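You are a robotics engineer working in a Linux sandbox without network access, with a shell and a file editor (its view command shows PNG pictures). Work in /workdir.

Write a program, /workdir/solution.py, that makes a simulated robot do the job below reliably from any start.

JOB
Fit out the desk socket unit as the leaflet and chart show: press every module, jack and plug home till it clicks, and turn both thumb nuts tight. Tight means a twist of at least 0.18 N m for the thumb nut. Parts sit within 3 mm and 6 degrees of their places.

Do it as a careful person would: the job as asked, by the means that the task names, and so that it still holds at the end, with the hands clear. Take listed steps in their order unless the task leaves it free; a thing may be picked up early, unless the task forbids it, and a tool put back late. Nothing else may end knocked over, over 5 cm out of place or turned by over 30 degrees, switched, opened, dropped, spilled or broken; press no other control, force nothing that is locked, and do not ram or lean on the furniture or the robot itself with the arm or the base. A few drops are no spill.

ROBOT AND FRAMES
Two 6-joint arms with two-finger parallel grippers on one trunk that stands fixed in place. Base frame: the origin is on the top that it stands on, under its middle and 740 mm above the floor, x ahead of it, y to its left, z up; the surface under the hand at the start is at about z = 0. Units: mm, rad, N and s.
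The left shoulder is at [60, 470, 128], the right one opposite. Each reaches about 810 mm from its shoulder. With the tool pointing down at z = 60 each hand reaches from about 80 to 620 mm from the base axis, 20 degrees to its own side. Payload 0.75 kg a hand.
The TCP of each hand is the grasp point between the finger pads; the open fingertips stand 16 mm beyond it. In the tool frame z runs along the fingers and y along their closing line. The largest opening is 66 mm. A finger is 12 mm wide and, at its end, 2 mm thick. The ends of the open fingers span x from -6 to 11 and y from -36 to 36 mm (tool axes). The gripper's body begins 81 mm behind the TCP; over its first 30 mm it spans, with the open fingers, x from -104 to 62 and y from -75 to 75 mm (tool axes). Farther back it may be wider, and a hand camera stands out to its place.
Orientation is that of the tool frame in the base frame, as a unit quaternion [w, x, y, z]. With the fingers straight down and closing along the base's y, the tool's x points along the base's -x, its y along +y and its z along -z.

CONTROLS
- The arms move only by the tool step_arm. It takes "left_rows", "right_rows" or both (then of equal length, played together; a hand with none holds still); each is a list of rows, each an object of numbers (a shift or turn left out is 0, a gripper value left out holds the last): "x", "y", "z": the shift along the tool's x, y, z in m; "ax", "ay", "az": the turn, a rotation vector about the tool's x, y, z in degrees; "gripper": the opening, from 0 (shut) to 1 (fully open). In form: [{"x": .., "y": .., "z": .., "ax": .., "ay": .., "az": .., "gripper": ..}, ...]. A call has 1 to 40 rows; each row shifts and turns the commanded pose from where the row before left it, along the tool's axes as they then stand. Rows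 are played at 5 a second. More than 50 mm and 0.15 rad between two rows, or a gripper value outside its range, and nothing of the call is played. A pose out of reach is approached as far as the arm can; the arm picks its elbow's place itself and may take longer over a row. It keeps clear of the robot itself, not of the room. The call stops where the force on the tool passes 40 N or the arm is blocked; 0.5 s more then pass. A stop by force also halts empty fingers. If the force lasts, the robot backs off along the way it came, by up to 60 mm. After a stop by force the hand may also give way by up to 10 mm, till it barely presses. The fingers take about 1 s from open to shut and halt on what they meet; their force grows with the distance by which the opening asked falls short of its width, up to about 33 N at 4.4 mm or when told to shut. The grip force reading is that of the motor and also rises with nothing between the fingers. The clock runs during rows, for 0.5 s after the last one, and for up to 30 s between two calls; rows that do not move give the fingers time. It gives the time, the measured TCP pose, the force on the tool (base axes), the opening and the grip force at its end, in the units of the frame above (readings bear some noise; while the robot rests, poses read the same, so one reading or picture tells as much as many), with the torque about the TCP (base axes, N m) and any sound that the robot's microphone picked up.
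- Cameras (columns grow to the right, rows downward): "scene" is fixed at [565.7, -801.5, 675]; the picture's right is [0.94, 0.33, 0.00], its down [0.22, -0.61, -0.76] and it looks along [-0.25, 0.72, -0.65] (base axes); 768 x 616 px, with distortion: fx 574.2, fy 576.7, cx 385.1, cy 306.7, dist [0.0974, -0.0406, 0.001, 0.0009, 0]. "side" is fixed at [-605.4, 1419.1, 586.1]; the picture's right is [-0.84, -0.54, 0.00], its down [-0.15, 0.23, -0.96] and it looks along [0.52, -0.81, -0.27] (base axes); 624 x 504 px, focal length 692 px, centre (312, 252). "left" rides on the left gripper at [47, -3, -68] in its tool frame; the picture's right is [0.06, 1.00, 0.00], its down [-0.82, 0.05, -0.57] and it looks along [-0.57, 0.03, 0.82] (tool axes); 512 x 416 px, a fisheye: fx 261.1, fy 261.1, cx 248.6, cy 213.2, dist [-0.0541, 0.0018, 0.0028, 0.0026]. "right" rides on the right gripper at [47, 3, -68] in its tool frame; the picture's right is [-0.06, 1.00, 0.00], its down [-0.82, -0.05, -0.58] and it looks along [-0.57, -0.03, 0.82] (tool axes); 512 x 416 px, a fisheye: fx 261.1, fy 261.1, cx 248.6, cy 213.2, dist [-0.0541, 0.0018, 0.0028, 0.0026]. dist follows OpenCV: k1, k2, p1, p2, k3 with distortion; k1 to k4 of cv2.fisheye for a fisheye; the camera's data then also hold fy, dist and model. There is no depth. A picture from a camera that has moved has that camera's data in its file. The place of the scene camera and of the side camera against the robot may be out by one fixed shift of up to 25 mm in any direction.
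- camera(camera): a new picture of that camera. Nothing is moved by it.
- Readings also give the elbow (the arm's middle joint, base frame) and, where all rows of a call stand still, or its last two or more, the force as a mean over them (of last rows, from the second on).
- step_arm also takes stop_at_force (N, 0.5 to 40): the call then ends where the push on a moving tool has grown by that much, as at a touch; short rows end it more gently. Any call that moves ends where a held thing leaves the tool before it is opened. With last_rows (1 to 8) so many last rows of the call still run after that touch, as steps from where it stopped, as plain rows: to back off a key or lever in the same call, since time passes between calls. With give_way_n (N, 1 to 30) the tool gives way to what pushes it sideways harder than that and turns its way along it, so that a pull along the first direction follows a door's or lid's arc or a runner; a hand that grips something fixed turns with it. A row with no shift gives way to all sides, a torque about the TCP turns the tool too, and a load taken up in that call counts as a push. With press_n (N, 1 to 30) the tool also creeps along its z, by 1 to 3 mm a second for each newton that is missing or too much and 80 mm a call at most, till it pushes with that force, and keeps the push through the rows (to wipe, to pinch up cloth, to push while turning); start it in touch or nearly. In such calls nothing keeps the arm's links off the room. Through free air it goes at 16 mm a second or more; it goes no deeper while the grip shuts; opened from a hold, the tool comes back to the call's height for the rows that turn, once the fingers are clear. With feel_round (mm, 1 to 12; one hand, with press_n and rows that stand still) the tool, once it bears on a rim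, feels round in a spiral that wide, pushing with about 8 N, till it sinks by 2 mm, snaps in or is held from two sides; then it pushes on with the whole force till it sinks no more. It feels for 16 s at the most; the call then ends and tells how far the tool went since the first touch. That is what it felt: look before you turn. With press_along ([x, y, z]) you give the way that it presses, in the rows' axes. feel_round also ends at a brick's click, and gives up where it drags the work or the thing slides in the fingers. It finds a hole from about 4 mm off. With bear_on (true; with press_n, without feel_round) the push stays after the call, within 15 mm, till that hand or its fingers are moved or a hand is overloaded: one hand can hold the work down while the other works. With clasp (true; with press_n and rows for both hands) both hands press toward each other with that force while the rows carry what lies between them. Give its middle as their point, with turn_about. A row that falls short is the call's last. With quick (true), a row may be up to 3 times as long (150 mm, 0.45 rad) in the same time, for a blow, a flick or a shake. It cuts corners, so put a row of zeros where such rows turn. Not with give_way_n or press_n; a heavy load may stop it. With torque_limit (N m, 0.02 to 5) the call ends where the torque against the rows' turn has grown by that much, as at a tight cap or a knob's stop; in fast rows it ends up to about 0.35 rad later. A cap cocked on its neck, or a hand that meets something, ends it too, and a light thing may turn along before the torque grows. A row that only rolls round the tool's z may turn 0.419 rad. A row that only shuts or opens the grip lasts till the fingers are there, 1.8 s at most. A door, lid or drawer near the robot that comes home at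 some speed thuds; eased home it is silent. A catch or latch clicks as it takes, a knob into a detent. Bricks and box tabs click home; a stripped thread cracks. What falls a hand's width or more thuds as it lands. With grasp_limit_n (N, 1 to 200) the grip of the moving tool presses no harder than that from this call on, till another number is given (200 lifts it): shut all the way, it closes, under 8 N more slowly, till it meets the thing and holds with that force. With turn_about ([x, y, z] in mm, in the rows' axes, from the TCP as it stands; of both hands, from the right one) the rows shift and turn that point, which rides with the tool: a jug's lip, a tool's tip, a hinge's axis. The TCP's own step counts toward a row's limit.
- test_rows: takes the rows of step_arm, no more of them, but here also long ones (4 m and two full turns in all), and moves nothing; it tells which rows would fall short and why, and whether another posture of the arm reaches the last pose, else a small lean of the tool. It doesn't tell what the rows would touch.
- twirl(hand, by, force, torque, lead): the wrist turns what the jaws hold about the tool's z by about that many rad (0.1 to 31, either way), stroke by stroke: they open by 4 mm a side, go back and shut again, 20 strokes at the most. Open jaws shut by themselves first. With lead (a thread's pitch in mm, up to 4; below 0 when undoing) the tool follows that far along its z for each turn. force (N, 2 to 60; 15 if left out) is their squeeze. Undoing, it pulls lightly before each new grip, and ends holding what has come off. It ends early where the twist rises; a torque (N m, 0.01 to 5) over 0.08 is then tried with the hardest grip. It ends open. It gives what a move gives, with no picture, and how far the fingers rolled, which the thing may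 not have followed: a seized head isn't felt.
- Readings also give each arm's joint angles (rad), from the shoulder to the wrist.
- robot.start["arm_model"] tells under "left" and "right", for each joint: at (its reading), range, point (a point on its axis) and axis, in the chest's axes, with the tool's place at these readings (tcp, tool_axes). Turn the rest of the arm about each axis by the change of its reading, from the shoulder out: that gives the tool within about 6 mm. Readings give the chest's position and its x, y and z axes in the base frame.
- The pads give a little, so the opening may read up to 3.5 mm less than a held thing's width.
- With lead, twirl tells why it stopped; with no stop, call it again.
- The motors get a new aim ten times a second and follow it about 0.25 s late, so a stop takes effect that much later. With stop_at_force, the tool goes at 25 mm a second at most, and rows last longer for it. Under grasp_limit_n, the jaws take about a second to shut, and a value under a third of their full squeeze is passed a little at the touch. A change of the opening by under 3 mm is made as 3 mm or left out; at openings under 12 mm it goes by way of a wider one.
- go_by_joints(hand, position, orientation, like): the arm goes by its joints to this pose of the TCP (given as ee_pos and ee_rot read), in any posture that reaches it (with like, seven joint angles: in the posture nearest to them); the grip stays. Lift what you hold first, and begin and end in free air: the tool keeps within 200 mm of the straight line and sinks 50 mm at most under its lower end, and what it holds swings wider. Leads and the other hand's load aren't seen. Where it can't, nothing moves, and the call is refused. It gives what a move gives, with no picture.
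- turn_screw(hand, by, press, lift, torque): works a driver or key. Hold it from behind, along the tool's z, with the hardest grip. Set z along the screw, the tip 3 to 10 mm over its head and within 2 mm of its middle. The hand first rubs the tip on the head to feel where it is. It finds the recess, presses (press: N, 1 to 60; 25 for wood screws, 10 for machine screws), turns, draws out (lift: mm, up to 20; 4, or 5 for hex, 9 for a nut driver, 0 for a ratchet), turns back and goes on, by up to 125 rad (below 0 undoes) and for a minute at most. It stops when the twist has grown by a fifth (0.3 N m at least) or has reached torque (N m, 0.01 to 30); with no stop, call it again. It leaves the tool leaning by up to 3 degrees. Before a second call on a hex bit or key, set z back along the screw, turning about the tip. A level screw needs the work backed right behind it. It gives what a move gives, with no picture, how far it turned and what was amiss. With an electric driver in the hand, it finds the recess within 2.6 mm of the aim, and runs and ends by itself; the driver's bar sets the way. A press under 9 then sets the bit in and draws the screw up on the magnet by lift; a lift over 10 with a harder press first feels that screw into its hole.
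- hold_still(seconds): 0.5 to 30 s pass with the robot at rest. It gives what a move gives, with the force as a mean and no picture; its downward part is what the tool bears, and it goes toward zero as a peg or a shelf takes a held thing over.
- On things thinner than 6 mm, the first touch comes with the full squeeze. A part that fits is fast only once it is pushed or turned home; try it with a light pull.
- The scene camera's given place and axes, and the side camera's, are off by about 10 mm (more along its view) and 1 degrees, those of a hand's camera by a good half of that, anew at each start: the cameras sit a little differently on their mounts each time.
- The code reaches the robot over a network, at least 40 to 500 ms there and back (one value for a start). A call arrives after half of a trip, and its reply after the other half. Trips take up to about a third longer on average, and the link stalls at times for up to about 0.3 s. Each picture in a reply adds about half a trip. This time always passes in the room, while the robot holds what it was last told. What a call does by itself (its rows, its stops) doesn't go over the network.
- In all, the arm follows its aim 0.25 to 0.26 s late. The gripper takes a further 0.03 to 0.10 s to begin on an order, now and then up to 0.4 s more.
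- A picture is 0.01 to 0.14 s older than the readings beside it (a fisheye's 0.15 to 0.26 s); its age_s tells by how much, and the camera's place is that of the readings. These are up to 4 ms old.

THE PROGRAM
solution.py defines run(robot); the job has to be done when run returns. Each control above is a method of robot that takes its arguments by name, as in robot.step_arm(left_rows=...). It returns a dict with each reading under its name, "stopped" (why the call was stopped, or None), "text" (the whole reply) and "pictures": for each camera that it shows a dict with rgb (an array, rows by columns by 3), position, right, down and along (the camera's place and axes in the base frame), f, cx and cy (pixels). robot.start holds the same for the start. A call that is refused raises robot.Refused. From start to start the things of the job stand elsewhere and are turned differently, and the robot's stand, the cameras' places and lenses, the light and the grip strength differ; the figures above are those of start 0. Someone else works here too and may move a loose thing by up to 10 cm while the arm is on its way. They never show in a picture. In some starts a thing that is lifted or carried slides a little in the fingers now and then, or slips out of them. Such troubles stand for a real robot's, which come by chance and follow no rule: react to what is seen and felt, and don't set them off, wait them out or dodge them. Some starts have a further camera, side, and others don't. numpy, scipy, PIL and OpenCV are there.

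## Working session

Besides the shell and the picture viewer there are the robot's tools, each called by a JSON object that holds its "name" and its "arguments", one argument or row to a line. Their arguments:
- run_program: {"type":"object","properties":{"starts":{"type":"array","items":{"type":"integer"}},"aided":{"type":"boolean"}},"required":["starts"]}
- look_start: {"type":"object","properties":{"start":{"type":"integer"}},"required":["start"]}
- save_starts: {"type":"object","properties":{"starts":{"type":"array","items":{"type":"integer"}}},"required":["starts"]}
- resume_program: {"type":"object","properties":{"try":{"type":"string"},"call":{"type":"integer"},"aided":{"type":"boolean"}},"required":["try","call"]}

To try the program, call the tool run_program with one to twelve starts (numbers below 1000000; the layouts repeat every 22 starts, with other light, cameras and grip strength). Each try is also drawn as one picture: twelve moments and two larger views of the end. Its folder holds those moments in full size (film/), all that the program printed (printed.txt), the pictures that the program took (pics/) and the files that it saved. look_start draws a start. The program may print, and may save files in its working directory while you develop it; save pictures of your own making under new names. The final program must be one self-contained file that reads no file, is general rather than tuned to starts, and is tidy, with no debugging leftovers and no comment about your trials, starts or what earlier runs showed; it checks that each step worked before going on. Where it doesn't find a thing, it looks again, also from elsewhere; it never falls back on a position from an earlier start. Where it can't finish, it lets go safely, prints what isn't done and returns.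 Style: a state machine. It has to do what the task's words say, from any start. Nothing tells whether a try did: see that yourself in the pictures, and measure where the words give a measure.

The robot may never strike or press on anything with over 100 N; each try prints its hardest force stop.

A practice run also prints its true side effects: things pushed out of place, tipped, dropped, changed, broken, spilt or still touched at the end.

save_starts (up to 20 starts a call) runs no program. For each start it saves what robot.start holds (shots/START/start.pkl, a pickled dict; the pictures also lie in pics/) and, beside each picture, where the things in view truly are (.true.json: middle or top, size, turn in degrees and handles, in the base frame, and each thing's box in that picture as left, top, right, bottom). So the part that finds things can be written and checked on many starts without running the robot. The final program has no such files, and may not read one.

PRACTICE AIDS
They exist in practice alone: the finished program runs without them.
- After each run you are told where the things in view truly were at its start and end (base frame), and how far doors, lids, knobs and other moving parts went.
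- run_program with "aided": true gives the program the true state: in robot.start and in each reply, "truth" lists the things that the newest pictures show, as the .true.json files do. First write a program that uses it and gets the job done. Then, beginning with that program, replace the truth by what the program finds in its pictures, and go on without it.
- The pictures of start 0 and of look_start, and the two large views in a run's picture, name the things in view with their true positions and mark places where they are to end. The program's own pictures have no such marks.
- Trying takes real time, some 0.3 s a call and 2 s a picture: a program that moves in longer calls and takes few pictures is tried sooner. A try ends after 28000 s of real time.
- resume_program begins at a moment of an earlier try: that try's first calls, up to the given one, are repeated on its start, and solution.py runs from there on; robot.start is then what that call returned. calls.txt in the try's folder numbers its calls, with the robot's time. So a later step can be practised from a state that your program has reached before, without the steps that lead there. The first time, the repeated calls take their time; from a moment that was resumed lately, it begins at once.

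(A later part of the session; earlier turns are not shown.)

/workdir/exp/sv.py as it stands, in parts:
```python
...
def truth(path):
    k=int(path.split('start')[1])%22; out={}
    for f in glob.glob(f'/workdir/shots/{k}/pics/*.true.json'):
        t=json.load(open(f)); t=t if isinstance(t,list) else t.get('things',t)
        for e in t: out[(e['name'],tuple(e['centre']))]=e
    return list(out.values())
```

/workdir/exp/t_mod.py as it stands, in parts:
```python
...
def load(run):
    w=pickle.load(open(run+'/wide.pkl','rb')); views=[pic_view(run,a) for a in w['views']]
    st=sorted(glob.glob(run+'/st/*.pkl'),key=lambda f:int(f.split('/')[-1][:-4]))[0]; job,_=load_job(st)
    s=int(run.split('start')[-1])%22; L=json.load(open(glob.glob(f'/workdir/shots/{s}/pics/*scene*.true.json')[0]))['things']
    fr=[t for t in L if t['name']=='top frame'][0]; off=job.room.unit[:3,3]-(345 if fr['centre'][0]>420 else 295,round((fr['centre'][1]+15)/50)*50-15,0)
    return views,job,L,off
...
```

```bash
cd /workdir && cat src/h_find.py
```

```text
# ---------------------------------------------------------------- finding things in pictures

GRID = 4.0
GROUND = np.stack(np.meshgrid(np.arange(-70, 640, GRID), np.arange(-660, 661, GRID), [0.0], indexing="ij"), -1)[:, :, 0]


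def terrain(points, shapes):
    """The height of what is known under points of the table."""
    height = np.zeros(points.shape[:-1])
    for shape, T in shapes:
        if T[2, 2] > 0.99:
            local = apply(inv(T), points)[..., :2]
            for lo, hi in shape.boxes:
                inside = ((local > lo[:2]) & (local < hi[:2])).all(-1)
                height[inside] = np.maximum(height[inside], T[2, 3] + hi[2])
    return height


def shown(view, points, others):
    """Which points the view shows."""
    out = view.is_free(view.project(points))
    out[out] = ~hidden(view, points[out], others)
    return out


def read_table(view, room):
    """Note the table's tint in a view: all colours are told against it."""
    points = level_shifts(220, 12, 480) + (230, 0, 1)
    points = points[norm(points - view.T[:3, 3], axis=1) < 380]
    points = points[shown(view, points, room.shapes())]
    if len(points) > 40:
        room.table_tints[view.hand] = np.median(tints(view, view.project(points)), 0)
    view.table = room.table_tints[view.hand]


def good_views(views, point, others, count):
    """The nearest views that show a point, from unlike sides."""
    around = point + np.array([(0, 0, 0), (9, 0, 3), (-9, 0, 3), (0, 9, 3), (0, -9, 3)])
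    costs = {}
    for view in views:
        if norm(view.T[:3, 3] - point) < 420:
            share = shown(view, around, others).mean()
            if share > 0.3:
                costs[view] = norm(view.T[:3, 3] - point) / share ** 0.7 * (1 + (norm(view.project(point) - view.centre) / 330) ** 4)
    chosen = []
    while costs and len(chosen) < count:
        chosen.append(min(costs, key=costs.get))
        side = unit(chosen[-1].T[:3, 3] - point)
        costs = {v: c * (1 + 0.3 * math.exp(-(angle_to(unit(v.T[:3, 3] - point), side) / 25) ** 2))
                 for v, c in costs.items() if v is not chosen[-1]}
    return chosen


class Votes:
    """Over the table: how much the views agree that there is something of each colour at a height above what is known."""

    def __init__(self, views, others, unit_pose, height):
        self.ground = terrain(GROUND, others)
        points = GROUND + EZ * (self.ground[..., None] + height)
        self.maps = {name: np.zeros(self.ground.shape) for name in COLOURS}
        total = np.full(self.ground.shape, 0.05)
        for view in views:
            distance = norm(points - view.T[:3, 3], axis=2)
            seen = distance < 420
            seen[seen] = shown(view, points[seen], others)
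            weight = (250 / np.maximum(distance[seen], 150)) ** 3
            total[seen] += weight
            for name, share in colour_shares(view, view.project(points[seen])).items():
                self.maps[name][seen] += share * weight
        local = apply(inv(unit_pose), GROUND)[..., :2]
        open_table = ((local > TABLE[0]) & (local < TABLE[1])).all(-1) & (terrain(GROUND, TRUNK) == 0)
        for name in self.maps:
            self.maps[name] *= open_table / total

    def spots(self, colours, size, count, taken):
        """The likeliest places, apart from those taken, for a thing of some colours and about a size: points on what it would lie on."""
        votes = sum(self.maps[colour] * np.where(self.ground > 0, 0.5 if colour in NEUTRAL else 1, 1) for colour in colours)
        for shape, T in taken:
            hull = cv2.convexHull(np.round((apply(T, shape.corners)[:, 1::-1] - GROUND[0, 0, 1::-1]) / GRID).astype(np.int32))
            cv2.fillConvexPoly(votes, hull, 0)
            cv2.polylines(votes, [hull], True, 0, 3)
        inner = cv2.GaussianBlur(votes, (0, 0), size / 4 / GRID)
        rating = inner - 0.9 * cv2.GaussianBlur(votes, (0, 0), size / 1.3 / GRID)
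        peaks = np.argwhere((rating == cv2.dilate(rating, np.ones((7, 7)))) & (rating > 0.07))
        peaks = peaks[np.argsort(-rating[tuple(peaks.T)])][:count]
        return [GROUND[i, j] + EZ * np.median(self.ground[max(i - 1, 0):i + 2, max(j - 1, 0):j + 2]) for i, j in peaks]


def face_error(view, shape, T, others):
    """How unlike a module's upper face is to what the view shows, and how much the view counts.

    Marks where it should be plain count in full; a hole that is not dark counts less, as light may fall into it."""
    normal, plain, marked = max(shape.faces, key=lambda face: T[2, :3] @ face[0])
    plain, marked = apply(T, plain), apply(T, marked)
    squareness = T[:3, :3] @ normal @ unit(view.T[:3, 3] - plain.mean(0))
    points = np.concatenate([plain, marked])
    seen = shown(view, points, others)
    if squareness < 0.5 or seen.mean() < 0.7:
        return 0.0, 0.0
    tint, marked = tints(view, view.project(points[seen])), np.flatnonzero(seen) >= len(plain)
    off = tint - np.median(tint[~marked], 0)
    red = np.clip((off[:, 0] - 0.2) / 0.15, 0, 1)
    dark = np.clip((-off[:, 2] - 0.25) / 0.15, 0, 1) * (1 - red)
    wanted, unwanted = (red, dark) if shape.rocker else (dark, red)
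    missing = max(0.6 - wanted[marked].mean(), 0) if marked.any() else 0
    return (unwanted + wanted * ~marked).mean() + missing / 6, squareness ** 8


def merit_of(views, thing, T, others):
    """How well a thing at T explains the views (0 to 1): by its edges, its colour inside and not outside, and its face."""
    shape, merits, weights, faces = thing.shape, [0.0], [3.0], [(0.0, 0.01)]
    for view in views:
        own = fit_shape([view], shape, T, firm(0.7, 0.2), others, reaches=(3,), most=200)
        inner = apply(own.T, shape.inner)
        inner = view.project(inner[shown(view, inner, others)])
        if own.seen < 8 or len(inner) < 10:
            continue
        outline = view.project(apply(own.T, shape.corners))
        ways = rot_z(circle_steps(10))[:, :2, 0]
        ring = outline[(outline @ ways.T).argmax(0)] + 3.5 * ways
        ring = np.concatenate([ring * k + np.roll(ring, 1, 0) * (1 - k) for k in (0.2, 0.5, 0.8)])
        shares, outside = colour_shares(view, inner), colour_shares(view, ring)[thing.colour]
        inside = shares[thing.colour] + shape.rocker * shares["red"]
        merits.append(0.5 * own.score + 0.5 * min(inside.mean() / 0.6, 1) - 0.25 * (outside * view.is_free(ring)).mean())
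        weights.append(own.seen)
        if shape.faces:
            faces.append(face_error(view, shape, own.T, others))
    errors, counts = np.transpose(faces)
    return np.average(merits, weights=weights) - 1.5 * np.average(errors, weights=counts)


def settle(views, thing, starts, others):
    """Fit a thing from several starts, as it rests there or, where several views clearly tell so, as leaning. Sets the fit's merit."""
    fits, shape, reaches = [], thing.shape, (6, 4, 2.5)
    for start in starts:
        lever, lowest = start[:3, :3] @ shape.middle, apply(start, shape.corners)[:, 2].min()
        fit = level = fit_shape(views, shape, start, firm((5, 5, 0.3), (0.5, 0.5, 10), lever=lever), others, reaches, most=200)
        if len(views) > 1:
            leaning = fit_shape(views, shape, level.T, firm(4, 9, lever=lever), others, reaches, start, most=200)
            if (leaning.score > level.score + 0.04 and angle_to(leaning.T[2, :3], start[2, :3]) > 4
                    and apply(leaning.T, shape.corners)[:, 2].min() > min(lowest - 1.5, 2.5)):
                fit = leaning
        fit.merit = merit_of(views, thing, fit.T, others) - 0.02 * (fit is not level)
        fits.append(fit)
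    return max(fits, key=lambda fit: fit.merit)


def fit_in_hole(views, thing, bottom, heights, others):
    """Fit a thing that stands in a hole, at one of some heights over the pose bottom or near the first. Sets the fit's merit."""
    poses = shifted(bottom, np.outer(heights, EZ))
    starts = [poses[0]] + best_starts(views, thing.shape, poses, level_shifts(0.5, 0.5), 3, others, 150, 2)
    fits = [fit_shape(views, thing.shape, T, firm((0.4, 0.4, 0.3 + 1.7 * (len(poses) > 1)), 1.2), others, (4, 3, 2), most=300) for T in starts]
    for fit in fits:
        fit.merit = merit_of(views, thing, fit.T, others)
    return max(fits, key=lambda fit: fit.merit + fit.score + 0.04 * (fit is fits[0]))


SURE, CREDIBLE, LIKELY = 0.7, 0.62, 0.5
LEANS = [np.eye(3)] + [tipped(axis, degrees) for axis in (0, 1) for degrees in (-12, 12)]


def examine(views, thing, spot, others, usual):
    """The best fit of a thing that lies about a spot, in its usual way or else in any other."""
    views, best, shape = good_views(views, spot + EZ * 12, others, 4), Fit(None), thing.shape
    others = [(s, T) for s, T in others if norm(apply(T, s.middle) - spot) < s.radius + 130]
    key = (usual, *np.round(spot / 10), *(view.number for view in views[:2]))
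    if key in thing.examined:
        return best
    thing.examined.add(key)
    for R in (thing.kind.rests[:1] if usual else thing.kind.rests) if views else ():
        span = 360 / thing.turns if abs(R[2, 2]) > 0.99 else 360
        yaws = pose(spot, rot_z(rad(np.arange(0, span, 12.0 if span > 20 else span))))
        poses = [T @ thing.resting(lean @ R) for T in yaws for lean in (LEANS[:1] if usual or shape.faces else LEANS)]
        fit = settle(views, thing, best_starts(views[:3], shape, poses, level_shifts(8 + shape.radius / 6, 2.5), 3 if usual else 5, others, 100), others)
        if shape.faces and fit.merit > 0:
            fit = max(fit, settle(views, thing, [fit.T @ pose(R=tipped(2, 90))], others), key=lambda f: f.merit)
        fit.merit -= (0.1 if shape.faces else 0.02) * (R is not thing.kind.rests[0])
        best = max(best, fit, key=lambda f: f.merit)
    return best


def find_things(views, things, room, usual, hints=()):
    """Give a pose to those of the things that the views show, where that is better than the one they have."""
    fixed, votes = room.shapes([t for t in room.things if not (t.home or t.kind is FRAME)]), {}
    for thing in things:
        holes = [(room.unit @ thing.slot, [0])] if thing.slot is not None else []
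        holes += [(room.seats(thing)[0], thing.heights)] if thing.offered else []
        for bottom, heights in holes:
            others = room.shapes([thing])
            fit = fit_in_hole(good_views(views, apply(bottom, thing.shape.middle), others, 4), thing, bottom, heights, others)
            if fit.merit > CREDIBLE and thing.merit < SURE:
                thing.pose, thing.merit, thing.entered = fit.T, max(fit.merit, SURE), len(heights) > 1
    for large, colour in itertools.product((True, False), COLOURS):
        group = [t for t in things if t.merit < SURE and t.colour == colour and bool(t.shape.faces) == large]
        if not group:
            continue
        if large not in votes:
            votes[large] = Votes(views, fixed, room.unit, 36 if large else 6)
        taken = [(t.shape, t.pose) for t in room.placed(group) if not (t.home or t.kind is FRAME)]
        colours = [colour] + ["red"] * any(t.shape.rocker for t in group)
        spots = votes[large].spots(colours, 45 if large else min(t.shape.radius for t in group) * 1.2, len(group) + 3, taken)
        others = room.shapes(group)
        fits = [(settle(good_views(views, t.middle, others, 4), t, [t.pose], others), t) for t in group if t.pose is not None]
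        rated = [(fit.merit, fit.T, t) for fit, t in fits if fit.merit > LIKELY]
        for spot, as_usual in [(spot, True) for spot in hints if not large] + [(spot, usual) for spot in spots]:
            if sum(merit > SURE for merit, _, _ in share_out(rated)) == len(group):
                break
            fits = [(examine(views, t, spot, others, as_usual), t) for t in group]
            rated += [(fit.merit, fit.T, t) for fit, t in fits if fit.merit > LIKELY]
        for thing in group:
            thing.pose, thing.merit = None, 0.0
        for merit, T, thing in share_out(rated):
            thing.pose, thing.merit = T, merit


def share_out(rated):
    """Of (merit, pose, thing), the best, with no thing twice and no two in one place."""
    kept = []
    for merit, T, thing in sorted(rated, key=lambda r: -r[0] - r[2].shape.radius / 300):
        middle = apply(T, thing.shape.middle)
        if all(thing is not t and norm(middle - apply(S, t.shape.middle)) > 0.5 * (t.shape.radius + thing.shape.radius) for _, S, t in kept):
            kept.append((merit, T, thing))
    return kept


def find_boards(views, room):
    """The two boards that lean behind the frame."""
    room.furniture = []
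    for shape, y in BOARDS:
        T = room.unit @ pose((190, y, 1), rot_y(-BOARD_LEAN))
        near = [v for v in views if shown(v, apply(T, shape.points), room.shapes()).mean() > 0.35]
        near = sorted(near, key=lambda v: norm(v.T[:3, 3] - T[:3, 3]))[:5]
        starts = best_starts(near, shape, turned(T, T[:3, 3], np.arange(-14, 15, 2)), level_shifts(60, 4), 8, room.shapes(), 60, 12)
        fit = best_fit(near, shape, starts, firm((10, 10, 1), (0.5, 2, 4)), room.shapes(), reaches=(8, 5, 3), most=150)
        room.furniture.append((shape, fit.T if fit.score > 0.4 else shifted(T, -40 * EX)))
        log("board %.2f" % fit.score)


def find_frame(views, frame, room, around, reach, turn):
    frame.pose, others = None, room.shapes([frame])
    near = [v for y in (-140, 140) for v in good_views(views, apply(around, (0, y, 14)), others, 2)]
    starts = best_starts(near, frame.shape, turned(around, around[:3, 3], np.arange(-turn, turn + 1, 2)), level_shifts(reach, 3), 4, others, 90)
    fit = best_fit(near, frame.shape, starts, firm((8, 8, 4), (3, 3, 3)), others, reaches=(8, 5, 3, 2), most=300)
    frame.merit = fit.score
    if fit.score > LIKELY:
        frame.pose = fit.T
```

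```bash
cd /workdir && cat src/h_survey.py
```

```text
# ---------------------------------------------------------------- getting to know the arms and the table

CALIBRATION_SIGHTS = ((-30, 150, 200), (-40, 60, 190), (-20, 170, 190), (-50, 0, 200), (-10, -40, 190), (-70, 120, 190))
SURVEY_POINTS = ((250, 40), (430, 40), (440, 250), (440, 470), (260, 470), (250, 260), (90, 290), (100, 100))
PAD = TIP - 4 * EZ
SLID = 4.0


def search_unit(view, T, reach):
    """Find the unit when it is up to reach (mm) from T. Its bays look alike, so a far search also tries one bay further."""
    def best(starts):
        return best_fit([view], UNIT, starts, firm(30, 6), reaches=(10, 7, 5, 3, 2), most=400)

    poses = turned(T, view.on_plane(view.centre, 30)[0], np.arange(-6, 7, 2))
    poses = [shifted(S, d + EZ * z) for d in level_shifts(reach + 15, 45) for z in ((-11, 0, 11) if reach > 20 else (0,)) for S in poses]
    fit = best(best_starts([view], UNIT, poses, level_shifts(min(reach, 24), 3), 5 + reach // 6, most=160, apart=8))
    return best([fit.T @ pose(EY * PITCH * k) for k in range(-2, 3)]) if reach > 30 else fit


def see_fingers(views, geometry):
    """The camera's pose against the fingers, from views with the same opening."""
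    fingers, kept = finger_shape(views[0].opening), [(v.T, v.free) for v in views]
    for view in views:
        view.T, view.free = geometry.mount, view.unmasked
    fit = max((fit_shape(views, fingers, pose(shift), firm(4, 0.6), reaches=(9, 5, 3, 2), anchor=pose())
               for shift in ((0, 0, 0), (0, 0, 3), (0, 0, -3), (2, 0, 0), (-2, 0, 0), (0, 2, 0), (0, -2, 0))), key=lambda f: f.score)
    for view, (T, free) in zip(views, kept):
        view.T, view.free = T, free
    return inv(fit.T) @ geometry.mount, fit.score


class Scout(Mover):
    """Learns the arms' errors from pictures of the unit, and finds out where things are."""

    def look(self, arm):
        view = super().look(arm)
        view.table, view.limbs = self.room.table_tints.get(arm.hand), self.limbs(self.other(arm)) + self.limbs(arm)[:1]
        return view

    def calibrate(self, arm, calibration, reach):
        """Look at the unit in several postures, and at the hand's own fingers."""
        room, side, views, good = self.room, SIDE[arm.hand], [], 0
        for x, y, distance in ((None, None, None),) + CALIBRATION_SIGHTS:
            goal = self.vantage(arm, apply(room.unit, (x, y * side, 30)), distance, views, 0.3)[0] if views else pose((270, 70 * side, 200), DOWN)
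            if goal is None:
                continue
            self.travel(arm, goal, OPENING)
            views.append(self.look(arm))
            fit = search_unit(views[-1], room.unit, (reach, 24, 24, 12)[min(good, 3)])
            log("cal", arm.hand, "%.2f" % fit.score, difference(fit.T, room.unit)[:3])
            if fit.score > 0.5:
                calibration.add(views[-1], fit)
                calibration.solve(3)
                room.unit, good = calibration.unit, good + 1
        if good < 4:
            raise Trouble("the unit is not to be seen")
        arm.geometry.eye, score = see_fingers(views[:3], arm.geometry)
        log("fingers %.2f" % score)
        calibration.solve()
        return views

    def survey(self):
        """Calibrate both arms and take pictures of the whole table."""
        room, views = self.room, []
        calibration = Calibration({hand: arm.geometry for hand, arm in self.arms.items()}, room.unit)
        for arm, reach in zip(self.arms.values(), (105, 45)):
            self.park(self.other(arm))
            views += self.calibrate(arm, calibration, reach)
            for x, y in SURVEY_POINTS:
                goal, _ = self.vantage(arm, np.array([x, y * SIDE[arm.hand], 0.0]), 235)
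                if goal is not None:
                    self.travel(arm, goal, OPENING)
                    views.append(self.look(arm))
                    fit = fit_shape(views[-1:], UNIT, room.unit, firm(3, 0.7))
                    if fit.score > 0.5 and fit.seen > 60:
                        calibration.add(views[-1], fit)
                        calibration.solve()
                        room.unit = calibration.unit
        return [self.registered(view) for view in views]

    def registered(self, view):
        """A wide view, set right by the calibration and by the unit in it."""
        geometry = self.arms[view.hand].geometry
        view.T, view.free = geometry.tool(view.q) @ geometry.eye, view.unmasked.copy()
        mask_own_fingers(view, geometry.eye, view.opening)
        for boxes, T, margin in view.limbs:
            for box in boxes:
                strike_out(view, apply(inv(view.T) @ T, surface(box + [[-margin], [margin]], 25)))
        fit = fit_shape([view], UNIT, self.room.unit, firm(1.5, 0.3), self.room.shapes()[1:])
        if fit.score > 0.5 and fit.seen > 60:
            view.T = self.room.unit @ inv(fit.T) @ view.T
        read_table(view, self.room)
        return view

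    def glance(self, point, distance, taken, slant_cost=1.0):
        """A list with a picture of a point, unlike those taken, or an empty one if no hand gets there."""
        options = [(self.vantage(arm, point, distance, taken, slant_cost), arm) for arm in self.arms.values()]
        (goal, _), arm = min(options, key=lambda o: o[0][1] + norm(o[1].tool[:3, 3] - point) / 300)
        if goal is None:
            return []
        self.park(self.other(arm))
        self.travel(arm, goal, OPENING)
        return [self.registered(self.look(arm))]

    def seek(self, things, around, views=()):
        """Look for things until they are sure: round a point, in the bays, then all over the table; closely where one may be."""
        room, views, neared = self.room, list(views), []
        bays = [apply(room.unit, (0, bay_y(k), 4)) for k in range(1, 8) if not any(t.home and t.seat[1] == bay_y(k) for t in room.things)]
        sights = [(bay, 175, 4.0) for bay in bays[::2]] + [(np.array([x, y * side, 0.0]), 200, 1.0) for x, y in SURVEY_POINTS for side in (1, -1)]
        if around is not None:
            around = around * (1, 1, 0)
            sights = [(around, 200, 1.0)] * 2 + sorted(sights, key=lambda sight: norm(sight[0] - around))
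        while True:
            if len(views) > 1:
                find_things(views, things, room, False, bays)
            log("seek", len(views), [(t.name, round(t.merit, 2), None if t.pose is None else t.middle.round()) for t in things])
            things = [t for t in things if t.merit < SURE]
            fresh = [t for t in things if t.pose is not None and all(norm(t.middle - point) > 15 for point in neared)]
            things = [t for t in things if t in fresh or t.merit < CREDIBLE]
            if fresh:
                neared.append(fresh[0].middle)
                for _ in range(2):
                    views += self.glance(neared[-1], 135, views[-1:], 0.7)
            elif things and sights:
                point, distance, slant_cost = sights.pop(0)
                views += self.glance(point, distance, views[-30:], slant_cost)
            else:
                return

    def seek_frame(self, frame):
        around = self.room.unit @ pose((FRAME_X, 0, 12))
        views = []
        for y in (200, 60, -60, -200):
            views += self.glance(apply(around, (-20, y, 0)), 230, views)
        for height in (0, -12):
            if frame.pose is None:
                find_frame(views, frame, self.room, shifted(around, EZ * height), 110, 24)

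    def sight_lying(self, view, thing, reach):
        """Set a thing's pose right by a close view. Returns how the arm misplaces things there, if the unit is near enough to tell."""
        others, local = self.room.shapes([thing]), apply(inv(self.room.unit), thing.middle)
        error = self.sight_place(view, local, []) if norm(UNIT.points - local, axis=1).min() < 45 else pose()
        starts = best_starts([view], thing.shape, turned(thing.pose, thing.middle, np.arange(-2, 3) * reach / 1.5), level_shifts(reach, 1.5), 2, others, 100, 2)
        known, fit = settle([view], thing, [thing.pose], others), settle([view], thing, starts or [thing.pose], others)
        fit = fit if fit.merit > known.merit + 0.03 else known
        log("  lying %.2f %.2f" % (fit.merit, fit.score), difference(fit.T, thing.pose) * (1, 1, 1, 57, 57, 57))
        show(view, "lying", thing, fit.T)
        if fit.merit > LIKELY:
            thing.pose = fit.T
        elif shown(view, apply(thing.pose, thing.shape.inner), others).mean() > 0.4:
            thing.lose(thing.middle)
            raise Trouble("it is no longer there")
        return error

    def fit_load(self, view, arm, give, others):
        """The fit of a held thing near where it is known to sit, with some give (mm, degrees), and the best of all the ways
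        in which it may have slid or turned between the fingers."""
        thing, R, pad, T = arm.load, arm.tool[:3, :3], apply(arm.tool, PAD), arm.tool @ arm.known_grasp
        shape = thing.shape

        def fitted(start, shift, turn):
            fit = fit_shape([view], shape, start, firm(shift, (0.7, turn, 0.7), R, pad - start[:3, 3]), others, (4, 3, 2), most=300)
            astray = box_distance(apply(inv(fit.T), pad + 2 * R[:, 2]) - shape.middle, (shape.hi - shape.lo) / 2)
            fit.merit = merit_of([view], thing, fit.T, others) - 0.03 * astray
            return fit

        near = best = fitted(T, *give)
        for reach, turns, count in ((7.5, range(-24, 25, 6), 6), (15, range(-120, 121, 6), 20)):
            poses = [pose(pad, exp_rot(R[:, 1] * rad(turn))) @ pose(-pad) @ T for turn in turns]
            starts = best_starts([view], shape, poses, level_shifts(reach, 1.5)[:, (0, 2, 1)] @ R.T, count, others, 100, 2)
            rival = max((fitted(start, (1.3, give[0][1], 1.3), 3) for start in starts), key=lambda fit: fit.merit)
            best = rival if rival.merit > best.merit + 0.01 + reach / 500 else best
            if best.score > 0.55:
                break
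        log("  load %.2f %.2f" % (near.merit, near.score), (inv(arm.tool) @ near.T - arm.known_grasp)[:3, 3], np.degrees(R.T @ difference(near.T, T)[3:]), arm.width, *(() if best is near else ("best %.2f %.2f" % (best.merit, best.score), (inv(arm.tool) @ best.T - arm.known_grasp)[:3, 3], np.degrees(R.T @ difference(best.T, T)[3:]))))
        show(view, "load", thing, near.T)
        show(view, "rival", thing, best.T) if best is not near else None
        return near, best

    def sight_load(self, arm, view):
        """Set right how a held thing sits in the fingers, by the hand's own view. Returns False if it seems to have slid.

        That view tells little along its own line, so it may only raise a doubt."""
        near, best = self.fit_load(view, arm, ((0.8, 0.35, 0.5), 1), self.room.shapes())
        arm.doubt = (best.merit - near.merit) * (arm.load.shape.apart(best.T, near.T) > SLID) + max(0.3 - near.score, 0)
        arm.grasp = inv(view.tool) @ near.T
        arm.seeming_grasp = inv(view.tool) @ (best if arm.doubt > arm.leeway else near).T
        return arm.doubt <= arm.leeway

    def sight_load_sidelong(self, arm, view):
        """Learn anew how a held thing sits in the fingers, by a view from the other hand."""
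        _, best = self.fit_load(view, arm, ((1.5, 0.8, 1.5), 2), [(solid_shape(gripper_boxes(arm.width)), arm.tool)])
        if best.score > 0.35 and arm.load.shape.apart(best.T, arm.tool @ arm.known_grasp) > 0.7 * SLID:
            grasp = inv(arm.tool) @ best.T
            arm.hold(arm.load, shifted(grasp, EY * apply(arm.known_grasp @ inv(grasp), PAD)[1]), arm.held_width)
        self.sight_load(arm, self.look(arm))
        arm.leeway = max(arm.leeway, arm.doubt + 0.03)

    def sight_place(self, view, point, others, host=None):
        """Set a close view right by what is fitted round a point of the unit. Returns how the arm misplaces that point's surroundings."""
        room = self.room
        origin = room.unit @ pose(point)
        fitted = [t for t in room.placed() if t.home]
        loose = [(t.shape, t.pose) for t in room.placed(fitted)] + others
        near = joined([(UNIT, inv(origin) @ room.unit)] + [(t.shape, inv(origin) @ t.pose) for t in fitted], 85)
        starts = [origin] + best_starts([view], near, [origin], level_shifts(4, 1), 1, loose, 200)
        fit = best_fit([view], near, starts, firm((1.5, 1.5, 0.7), 0.25), loose, reaches=(5, 3, 2), anchor=origin)
        error = fit.T @ inv(origin) if fit.score > 0.3 else pose()
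        log("  place %.2f %d" % (fit.score, fit.seen), (fit.T - origin)[:3, 3])
        if host:
            around = [(t.shape, error @ t.pose) for t in fitted if t is not host] + loose
            fit = fit_shape([view], host.shape, error @ host.pose, firm((0.5, 0.5, 0.3), (0.2, 0.2, 0.7)), around, (3, 2))
            error = fit.T @ inv(host.pose) if fit.score > 0.4 else error
            log("  host %.2f %d" % (fit.score, fit.seen), apply(error, origin[:3, 3]) - origin[:3, 3])
        view.T = inv(error) @ view.T
        return error

    def sight_seated(self, view, thing):
        """Set right the pose of a thing that is in its seat or over it. Returns the fit's merit and the arm's error there."""
        error = self.sight_place(view, thing.seat + EZ * thing.kind.depth, [], thing.host)
        seat, others = self.room.seat_near(thing, thing.pose), self.room.shapes([thing])
        fit = fit_in_hole([view], thing, seat, np.r_[(thing.pose - seat)[2, 3], thing.heights], others)
        thing.pose = fit.T
        log("  seated %.2f %.2f" % (fit.merit, fit.score), difference(fit.T, seat) * (1, 1, 1, 57, 57, 57))
        show(view, "seated", thing, fit.T)
        return fit.merit, error
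```

```bash
cd /workdir && cat exp/sh.py | head -40; python exp/sh.py 034_start17 1075-1096 r=70 size=330 cols=3; python - <<'E'
import pickle
f=open('/workdir/runs/034_start17/truth.pkl','rb'); last={}
while True:
    try: n,t=pickle.load(f)
    except EOFError: break
    for x in t:
        if 'video dongle' in x['name']:
            m=x.get('middle')
            if m!=last.get('m'): print(n,x); last['m']=m
E
```

```text
"""python exp/sh.py RUN n1 n2 .. [r=60] [size=250] [cols=4] : zoomed fits (n or a-b ranges); tag=xx filters"""
import sys; sys.path.insert(0,'/workdir/exp')
from lib import *
run=glob.glob('/workdir/runs/%s'%sys.argv[1])[0]; o=dict(r=45,size=250,cols=4,tag='',ov=1,out='/workdir/v/a.png'); ns=[]
for a in sys.argv[2:]:
    if '=' in a: k,v=a.split('='); o[k]=type(o[k])(v)
    elif '-' in a: ns+=range(int(a.split('-')[0]),int(a.split('-')[1])+1)
    else: ns.append(int(a))
th={t.name:t for t in make_things()}; ims=[]
for s in read_shows(run):
    if s['n'] in ns and o['tag'] in s['tag']:
        v=pic_view(run,s['view'],s['n']-int(os.environ.get('SKIP',0))); sh=th[s['name']].shape
        ims.append(label(zoom(v,apply(s['T'],sh.middle if s['at'] is None else s['at']),o['r'],[(sh,s['T'])]*o['ov'],o['size']),'%d %s %s'%(s['n'],s['tag'],s['name'])))
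mont(ims,o['cols'],o['out'])
```

View /workdir/v/a.png

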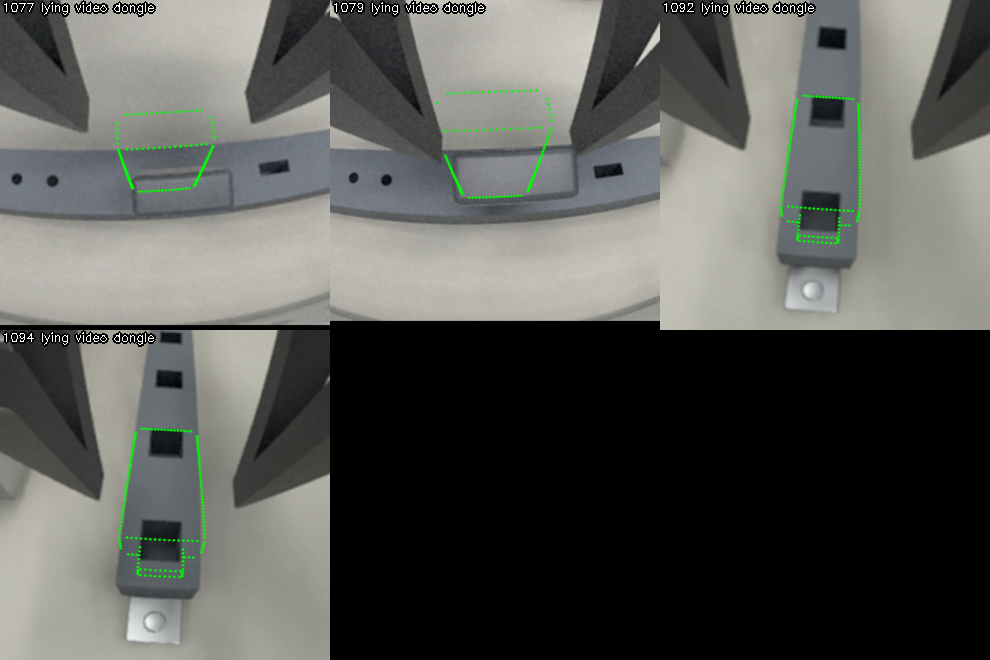

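```bash
cd /workdir && cat > exp/tr.py <<'E'
"""python exp/tr.py RUN name [from to]: changes of a thing's true place"""
import pickle,sys,glob
f=open(glob.glob('/workdir/runs/'+sys.argv[1])[0]+'/truth.pkl','rb'); last={}
a,b=(int(x) for x in (sys.argv[3:5] or (0,99999)))
while True:
    try: n,t=pickle.load(f)
    except EOFError: break
    if isinstance(t,dict): t=sum((v for v in t.values() if isinstance(v,list)),[])
    k={}
    for x in t:
        nm=x.get('name') or x.get('what') or str(list(x.values())[0]); k[nm]=k.get(nm,0)+1
        if sys.argv[2] in nm:
            m=(x.get('middle'),x.get('turn',x.get('turned')),x.get('size'))
            seen=last.setdefault(nm,[])
            if m not in seen[-2:]:
                seen.append(m)
                if a<=n<=b: print(n,nm,*m)
E
python - <<'E'
import pickle
f=open('/workdir/runs/034_start17/truth.pkl','rb'); n,t=pickle.load(f); print(n,str(t)[:600])
E
python exp/tr.py 034_start17 'video dongle'
```

```text
1 [{'name': 'top frame', 'centre': [445.0, -15.0, 17.0], 'size': [406.0, 58.0, 10.0], 'yaw': -90.0, 'tilt': 0, 'foot_top_z': [12.0, 22.0]}, {'name': 'switch module', 'centre': [125.0, 46.0, 24.0], 'size': [47.0, 47.0, 48.0], 'yaw': 24.0, 'tilt': 0, 'foot_top_z': [0.0, 48.0]}, {'name': 'socket module', 'centre': [217.0, 429.0, 21.0], 'size': [47.0, 47.0, 42.0], 'yaw': -175.0, 'tilt': 0, 'foot_top_z': [0.0, 42.0]}, {'name': 'socket module', 'centre': [34.0, -98.0, 21.0], 'size': [47.0, 47.0, 42.0], 'yaw': 20.0, 'tilt': 0, 'foot_top_z': [0.0, 42.0]}, {'name': 'charging module', 'centre': [406.0, 24
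1 video dongle None None [28.0, 12.0, 69.0]
```

```bash
cd /workdir && sed -i "s/m=(x.get('middle'),x.get('turn',x.get('turned')),x.get('size'))/m=(x['centre'],x['yaw'],x['tilt'])/" exp/tr.py && python exp/tr.py 034_start17 'video dongle'
```

```text
1 video dongle [235.0, -95.0, 50.0] -90.0 0
90 video dongle [244.0, -95.0, 50.0] -90.0 18
891 video dongle [243.0, -95.0, 50.0] -90.0 15
```

```bash
cd /workdir && cat src/f_room.py src/g_move.py
```

```text
# ---------------------------------------------------------------- clearance between solids

class Hulls:
    """Convex pieces that move together, each given by eight corners, with a margin to keep round each."""

    def __init__(self, corners, margins):
        self.corners, self.margins = corners, np.broadcast_to(margins, len(corners))
        cube = corners.reshape(-1, 2, 2, 2, 3)
        faces = [np.take(cube, side, axis) for axis in (1, 2, 3) for side in (0, 1)]
        self.normals = unit(np.stack([np.cross(f[:, 1, 1] - f[:, 0, 0], f[:, 1, 0] - f[:, 0, 1]) for f in faces], 1))
        self.edges = unit(np.stack([(faces[k + 1] - faces[k]).sum((1, 2)) for k in (0, 2, 4)], 1))
        self.centres = corners.mean(1)
        self.radii = norm(corners - self.centres[:, None], axis=2).max(1) + self.margins

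    def __add__(self, other):
        return Hulls(np.concatenate([self.corners, other.corners]), np.r_[self.margins, other.margins])


class Blocks:
    """Boxes that stand in the way, from a list of (boxes, pose, margin)."""

    def __init__(self, groups):
        self.back = np.concatenate([inv(T @ pose(boxes.mean(1))) for boxes, T, _ in groups])
        self.half = np.concatenate([(boxes[:, 1] - boxes[:, 0]) / 2 for boxes, _, _ in groups])
        self.margins = np.concatenate([np.broadcast_to(margin, len(boxes)) for boxes, _, margin in groups])


def box_distance(local, half):
    return norm(np.maximum(np.abs(local) - half, 0), axis=-1)


def clearance(hulls, poses, blocks, enough):
    """For each pose of the hulls, the least gap to the blocks (negative when they overlap), up to enough."""
    out = np.full(len(poses), float(enough))
    for first in range(0, len(poses), 40):
        T = poses[first:first + 40]
        centres = hulls.centres @ T[:, :3, :3].transpose(0, 2, 1) + T[:, None, :3, 3]
        middle = centres.mean((0, 1))
        span = (norm(centres - middle, axis=2) + hulls.radii).max()
        near = np.flatnonzero(box_distance(apply(blocks.back, middle), blocks.half) - blocks.margins < span + enough)
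        local = (centres @ blocks.back[near, :3, :3].reshape(-1, 3).T).reshape(centres.shape[:2] + (-1, 3)) + blocks.back[near, :3, 3]
        n, p, b = np.nonzero(box_distance(local, blocks.half[near]) - blocks.margins[near] - hulls.radii[:, None] < enough)
        b = near[b]
        M = blocks.back[b] @ T[n]
        R = M[:, :3, :3].transpose(0, 2, 1)
        across = np.cross((hulls.edges[p] @ R)[:, :, None], np.eye(3)).reshape(-1, 9, 3)
        axes = np.concatenate([np.broadcast_to(np.eye(3), R.shape), hulls.normals[p] @ R, unit(across + 1e-6)], 1)
        along = (hulls.corners[p] @ R + M[:, None, :3, 3]) @ axes.transpose(0, 2, 1)
        gaps = (np.maximum(along.min(1), -along.max(1)) - (np.abs(axes) @ blocks.half[b][:, :, None])[..., 0]).max(1)
        np.minimum.at(out, first + n, gaps - hulls.margins[p] - blocks.margins[b])
    return out


def gripper_hulls(*widths, body_margin=5):
    fingers = finger_corners(widths, (TIP[2], 2, -15, -31, -55, -81))
    return Hulls(np.concatenate([fingers, box_corners(BODY_BOXES)]), np.r_[(0, 0, 0.3, 1, 2) * 2, np.full(len(BODY_BOXES), body_margin)])


def gripper_boxes(*widths):
    fingers = finger_corners(widths, (TIP[2], 11, 7, 2, -7, -18, -31, -45, -62, -81))
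    return np.concatenate([np.stack([fingers.min(1), fingers.max(1)], 1), BODY_BOXES])


def shape_hulls(shape, T, margin=0.0):
    return Hulls(apply(T, box_corners(shape.boxes)), margin)


UPPER_BOXES = np.array([[(-22, -32, -25), (22, 32, 322)], [(-22, -32, 278), (80, 32, 322)]], float)
FOREARM_BOXES = np.array([[(-28, -34, -20), (28, 34, 200)], [(-38, -38, 200), (38, 38, 325)]], float)
FOREARM_HULLS = Hulls(box_corners(FOREARM_BOXES), 8)
UPPER_BLOCKS = Blocks([(UPPER_BOXES, pose(), 12)])


def round_boxes(radius, z0, z1):
    """Boxes that together cover an upright cylinder."""
    return np.array([[(-radius * u, -radius * v, z0), (radius * u, radius * v, z1)] for u, v in ((1, 0.45), (0.8, 0.8), (0.45, 1))])


def slab(top):
    return np.array([[(-2000, -2000, -500), (2000, 2000, top)]], float), pose(), 0


TRUNK = [(solid_shape(np.concatenate([round_boxes(53, 0, 48), round_boxes(35, 48, 108)])), pose()),
         (solid_shape(round_boxes(30, 0, 600)), pose((0, 0, 90), rot_y(rad(-18))))]
TRUNK += [(solid_shape(np.concatenate([round_boxes(107, 0, 10), round_boxes(73, 10, 85), round_boxes(58, 85, 160),
                                       [[(-200, -55, 0), (-70, 55, 75)]]])), pose(shoulder(hand) * (1, 1, 0))) for hand in HANDS]
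TABLE = np.array([(-410, -585), (260, 585)])
BEYOND_TABLE = np.array([[(-100, 590, 0), (400, 700, 30)], [(-100, 700, 0), (400, 900, 320)], [(-400, -900, 0), (400, -720, 120)],
                         [(380, -700, 0), (500, 700, 800)]], float)


class Room:
    """What is known of the table: the unit, the furniture round it and the things of the job."""

    def __init__(self, things):
        self.unit, self.things = pose((320, 0, 0)), things
        self.furniture, self.table_tints = [], {}
        self.unexplored = [(np.array([[(-50, -620, 0), (700, 620, 88)], [(480, -450, 0), (700, 480, 130)],
                                      [(530, -450, 0), (700, 480, 210)]], float), pose(), 0)]

    def placed(self, without=()):
        """The things whose place is known and that no hand holds."""
        return [t for t in self.things if t.pose is not None and t not in without]

    def shapes(self, without=()):
        return [(UNIT, self.unit)] + TRUNK + self.furniture + [(t.shape, t.pose) for t in self.placed(without)]

    def blocks(self, without=(), more=()):
        return Blocks(self.unexplored + [(BEYOND_TABLE, self.unit, 0)] + [(shape.boxes, T, 0) for shape, T in self.shapes(without)] + list(more))

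    def seats(self, thing):
        """The poses in which a thing is in its place."""
        return self.unit @ pose(thing.seat, rot_z(circle_steps(360 / thing.turns)))

    def seat_near(self, thing, T):
        return min(self.seats(thing), key=lambda seat: norm(seat - T))


# ---------------------------------------------------------------- getting about

ROOMY = 24


def park_pose(hand):
    return pose((270, 420 * SIDE[hand], 220), DOWN)


def arm_gaps(arm, q, hulls, blocks, enough=ROOMY):
    """The clearance of the hand and the forearm at each of many joint angles."""
    upper, forearm, tool = arm.geometry.rough_links(q)
    return np.minimum.reduce([clearance(hulls, tool, blocks, enough), clearance(FOREARM_HULLS, forearm, blocks, enough),
                              clearance(hulls, inv(upper) @ tool, UPPER_BLOCKS, enough)])


class Mover(Body):
    """Moves the arms round what is known of the room."""

    def __init__(self, robot, room):
        super().__init__(robot)
        self.room = room

    def other(self, arm):
        return next(a for a in self.arms.values() if a is not arm)

    def hulls(self, arm, width=None):
        hulls = gripper_hulls(arm.width, arm.width if width is None else width)
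        return hulls + shape_hulls(arm.load.shape, arm.grasp, 1.0) if arm.load else hulls

    def limbs(self, arm):
        """An arm's upper arm, forearm and hand, each as (boxes, pose, margin)."""
        upper, forearm, _ = arm.geometry.rough_links(arm.q)
        return [(UPPER_BOXES, upper, 10), (FOREARM_BOXES, forearm, 10), (gripper_boxes(arm.width), arm.tool, 3)]

    def blocks(self, arm):
        """All that is in an arm's way: the other arm too, and the height of a thing that was moved unseen."""
        other = self.other(arm)
        more = self.limbs(other) + [slab(42)]
        if other.load:
            more.append((other.load.shape.boxes, other.tool @ other.grasp, 0))
        return self.room.blocks(more=more)

    def routes(self, arm, goal):
        """Ways to the goal, from the direct one to those that go high and round."""
        def rise(T, height):
            lift = height - T[2, 3]
            stops = arm.geometry.rough_joints(shifted(T, np.outer(np.arange(1, 5) / 4, EZ * max(lift, 0))))
            return list(stops[np.isfinite(strain(stops))]) if lift > 0 else []

        def withdrawal(T):
            stop = arm.geometry.rough_joints(T @ pose((0, 0, -45)))
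            return ([stop], T @ pose((0, 0, -45))) if np.isfinite(strain(stop)) else ([], T)

        here, there, end = arm.tool, goal, arm.joints(goal)
        yield [end]
        for height in (90, 125, 170, 230):
            yield rise(here, height) + rise(there, height)[::-1] + [end]
        (out, here), (into, there) = withdrawal(here), withdrawal(there)
        middles = [[]] + [[arm.joints(pose((x, y * SIDE[arm.hand], 260), DOWN))] for x, y in ((300, 200), (300, 420), (230, 100))]
        for middle, height in itertools.product(middles, (150, 240)):
            yield out + rise(here, height) + middle + rise(there, height)[::-1] + into + [end]

    def route(self, arm, goal, width=None):
        """The rows' joint angles for the first way that is clear, or else for the clearest."""
        hulls, blocks, best = self.hulls(arm, width), self.blocks(arm), (-np.inf, None, None)
        for stops in self.routes(arm, goal):
            way = arm.through(stops)
            gaps = arm_gaps(arm, way, hulls, blocks)
            along = np.r_[0, np.cumsum(norm(np.diff(forward(arm.hand, way)[:, :3, 3], axis=0), axis=1))]
            wanted = np.minimum(15, np.minimum(gaps[0] + 0.12 * along, gaps[-1] + 0.12 * (along[-1] - along)) - 1)
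            merit = (gaps - wanted).min()
            if merit > best[0]:
                best = merit, way, gaps
            if merit >= 0:
                break
        _, way, gaps = best
        if gaps[-1] < -1 or gaps.min() < min(gaps[0] - 2, gaps[-1] - 2, 3):
            raise Trouble("no clear way")
        return arm.paced(way, gaps)

    def travel(self, arm, goal, width=None):
        self.follow({arm: self.route(arm, goal, width)}, None if width is None else {arm: width}, slow=False)

    def slide(self, arm, goal, step=7.0):
        self.follow({arm: arm.line(arm.tool, goal, step)})

    def hover(self, arm, goal, point, tolerance):
        """Slide to a pose, and again till a point that rides with the tool is within a tolerance (mm) of its place."""
        for _ in range(4):
            self.slide(arm, goal, 3)
            if norm((apply(arm.tool, point) - apply(goal, point)) * (1, 1, 0.6)) < tolerance:
                break

    def touch(self, arm, goal):
        """Bring the fingertips lightly down on what they would meet at about a pose, and return their height."""
        self.hover(arm, lifted(goal, 4), TIP, 1.2)
        way, heights = arm.line(arm.tool, lifted(goal, -1), 1.0), []
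        for depth in range(2, 8):
            self.play({arm: arm.commands(way)[:-1]})
            heights.append(apply(arm.tool, TIP)[2])
            log("  touch", depth, "%.2f" % (heights[-1] - apply(goal, TIP)[2]), arm.force)
            if heights[-1] - apply(goal, TIP)[2] + depth - 1 > 2 and len(heights) > 1 and heights[-2] - heights[-1] < 0.3:
                break
            way = [arm.joints(lifted(goal, -depth))]
        return heights[-1]

    def withdraw(self, arm, distance, way=None):
        """Go straight back, or along a given way, gently at first and as far as the arm reaches."""
        marks = np.r_[np.arange(3, min(distance, 10), 3), np.linspace(min(distance, 14), distance, 1 + int(distance // 14))]
        poses = shifted(arm.tool, np.outer(marks, -arm.tool[:3, 2] if way is None else way))
        count = np.isfinite(strain(arm.geometry.rough_joints(poses))).cumprod().sum()
        if count:
            self.follow({arm: [arm.joints(T) for T in poses[:count]]})

    def park(self, arm):
        if norm(arm.tool[:3, 3] - park_pose(arm.hand)[:3, 3]) > 40:
            self.travel(arm, park_pose(arm.hand))

    def grip(self, widths, squeeze=200):
        if not any(self.play({arm: [arm.command] * 4 for arm in widths}, widths, grasp_limit_n=squeeze) for _ in range(2)):
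            raise Trouble(f"the fingers were stopped: {self.stopped}")

    def vantage(self, arm, target, distance, taken=(), slant_cost=1.0):
        """A tool pose from which the hand's camera sees a point well, unlike the views already taken, and its cost."""
        slants = [(0, 0)] + [(rad(slant), azimuth) for slant in (15, 30, 45) for azimuth in circle_steps(30)]
        R = np.concatenate([rot_z(azimuth) @ rot_y(slant) @ DOWN @ rot_z(circle_steps(30)) for slant, azimuth in slants])
        places = target - R[:, :, 2] * distance
        tools = pose(places, R @ rot_x(rad(-10))) @ inv(arm.geometry.eye)
        q = arm.geometry.rough_joints(tools)
        cost = strain(q) + slant_cost * (angle_to(R[:, :, 2], -EZ) / 25) ** 2 + 0.1 * np.nan_to_num(np.abs(q - arm.q)).sum(1)
        for view in taken:
            cost += 3 * np.exp(-(angle_to(-R[:, :, 2], unit(view.T[:3, 3] - target)) / 25) ** 2)
            cost += 2 * np.exp(-(np.nan_to_num((q - view.q) * (1, 1, 1, 1.5, 1.5, 0.8)) ** 2).sum(1)) * (view.hand == arm.hand)
        best = np.argsort(cost)[:80]
        best = best[np.isfinite(cost[best])]
        best = best[arm_gaps(arm, q[best], self.hulls(arm, OPENING), self.room.blocks(more=[slab(45)])) > 12]
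        return (tools[best[0]], cost[best[0]]) if len(best) else (None, np.inf)
```

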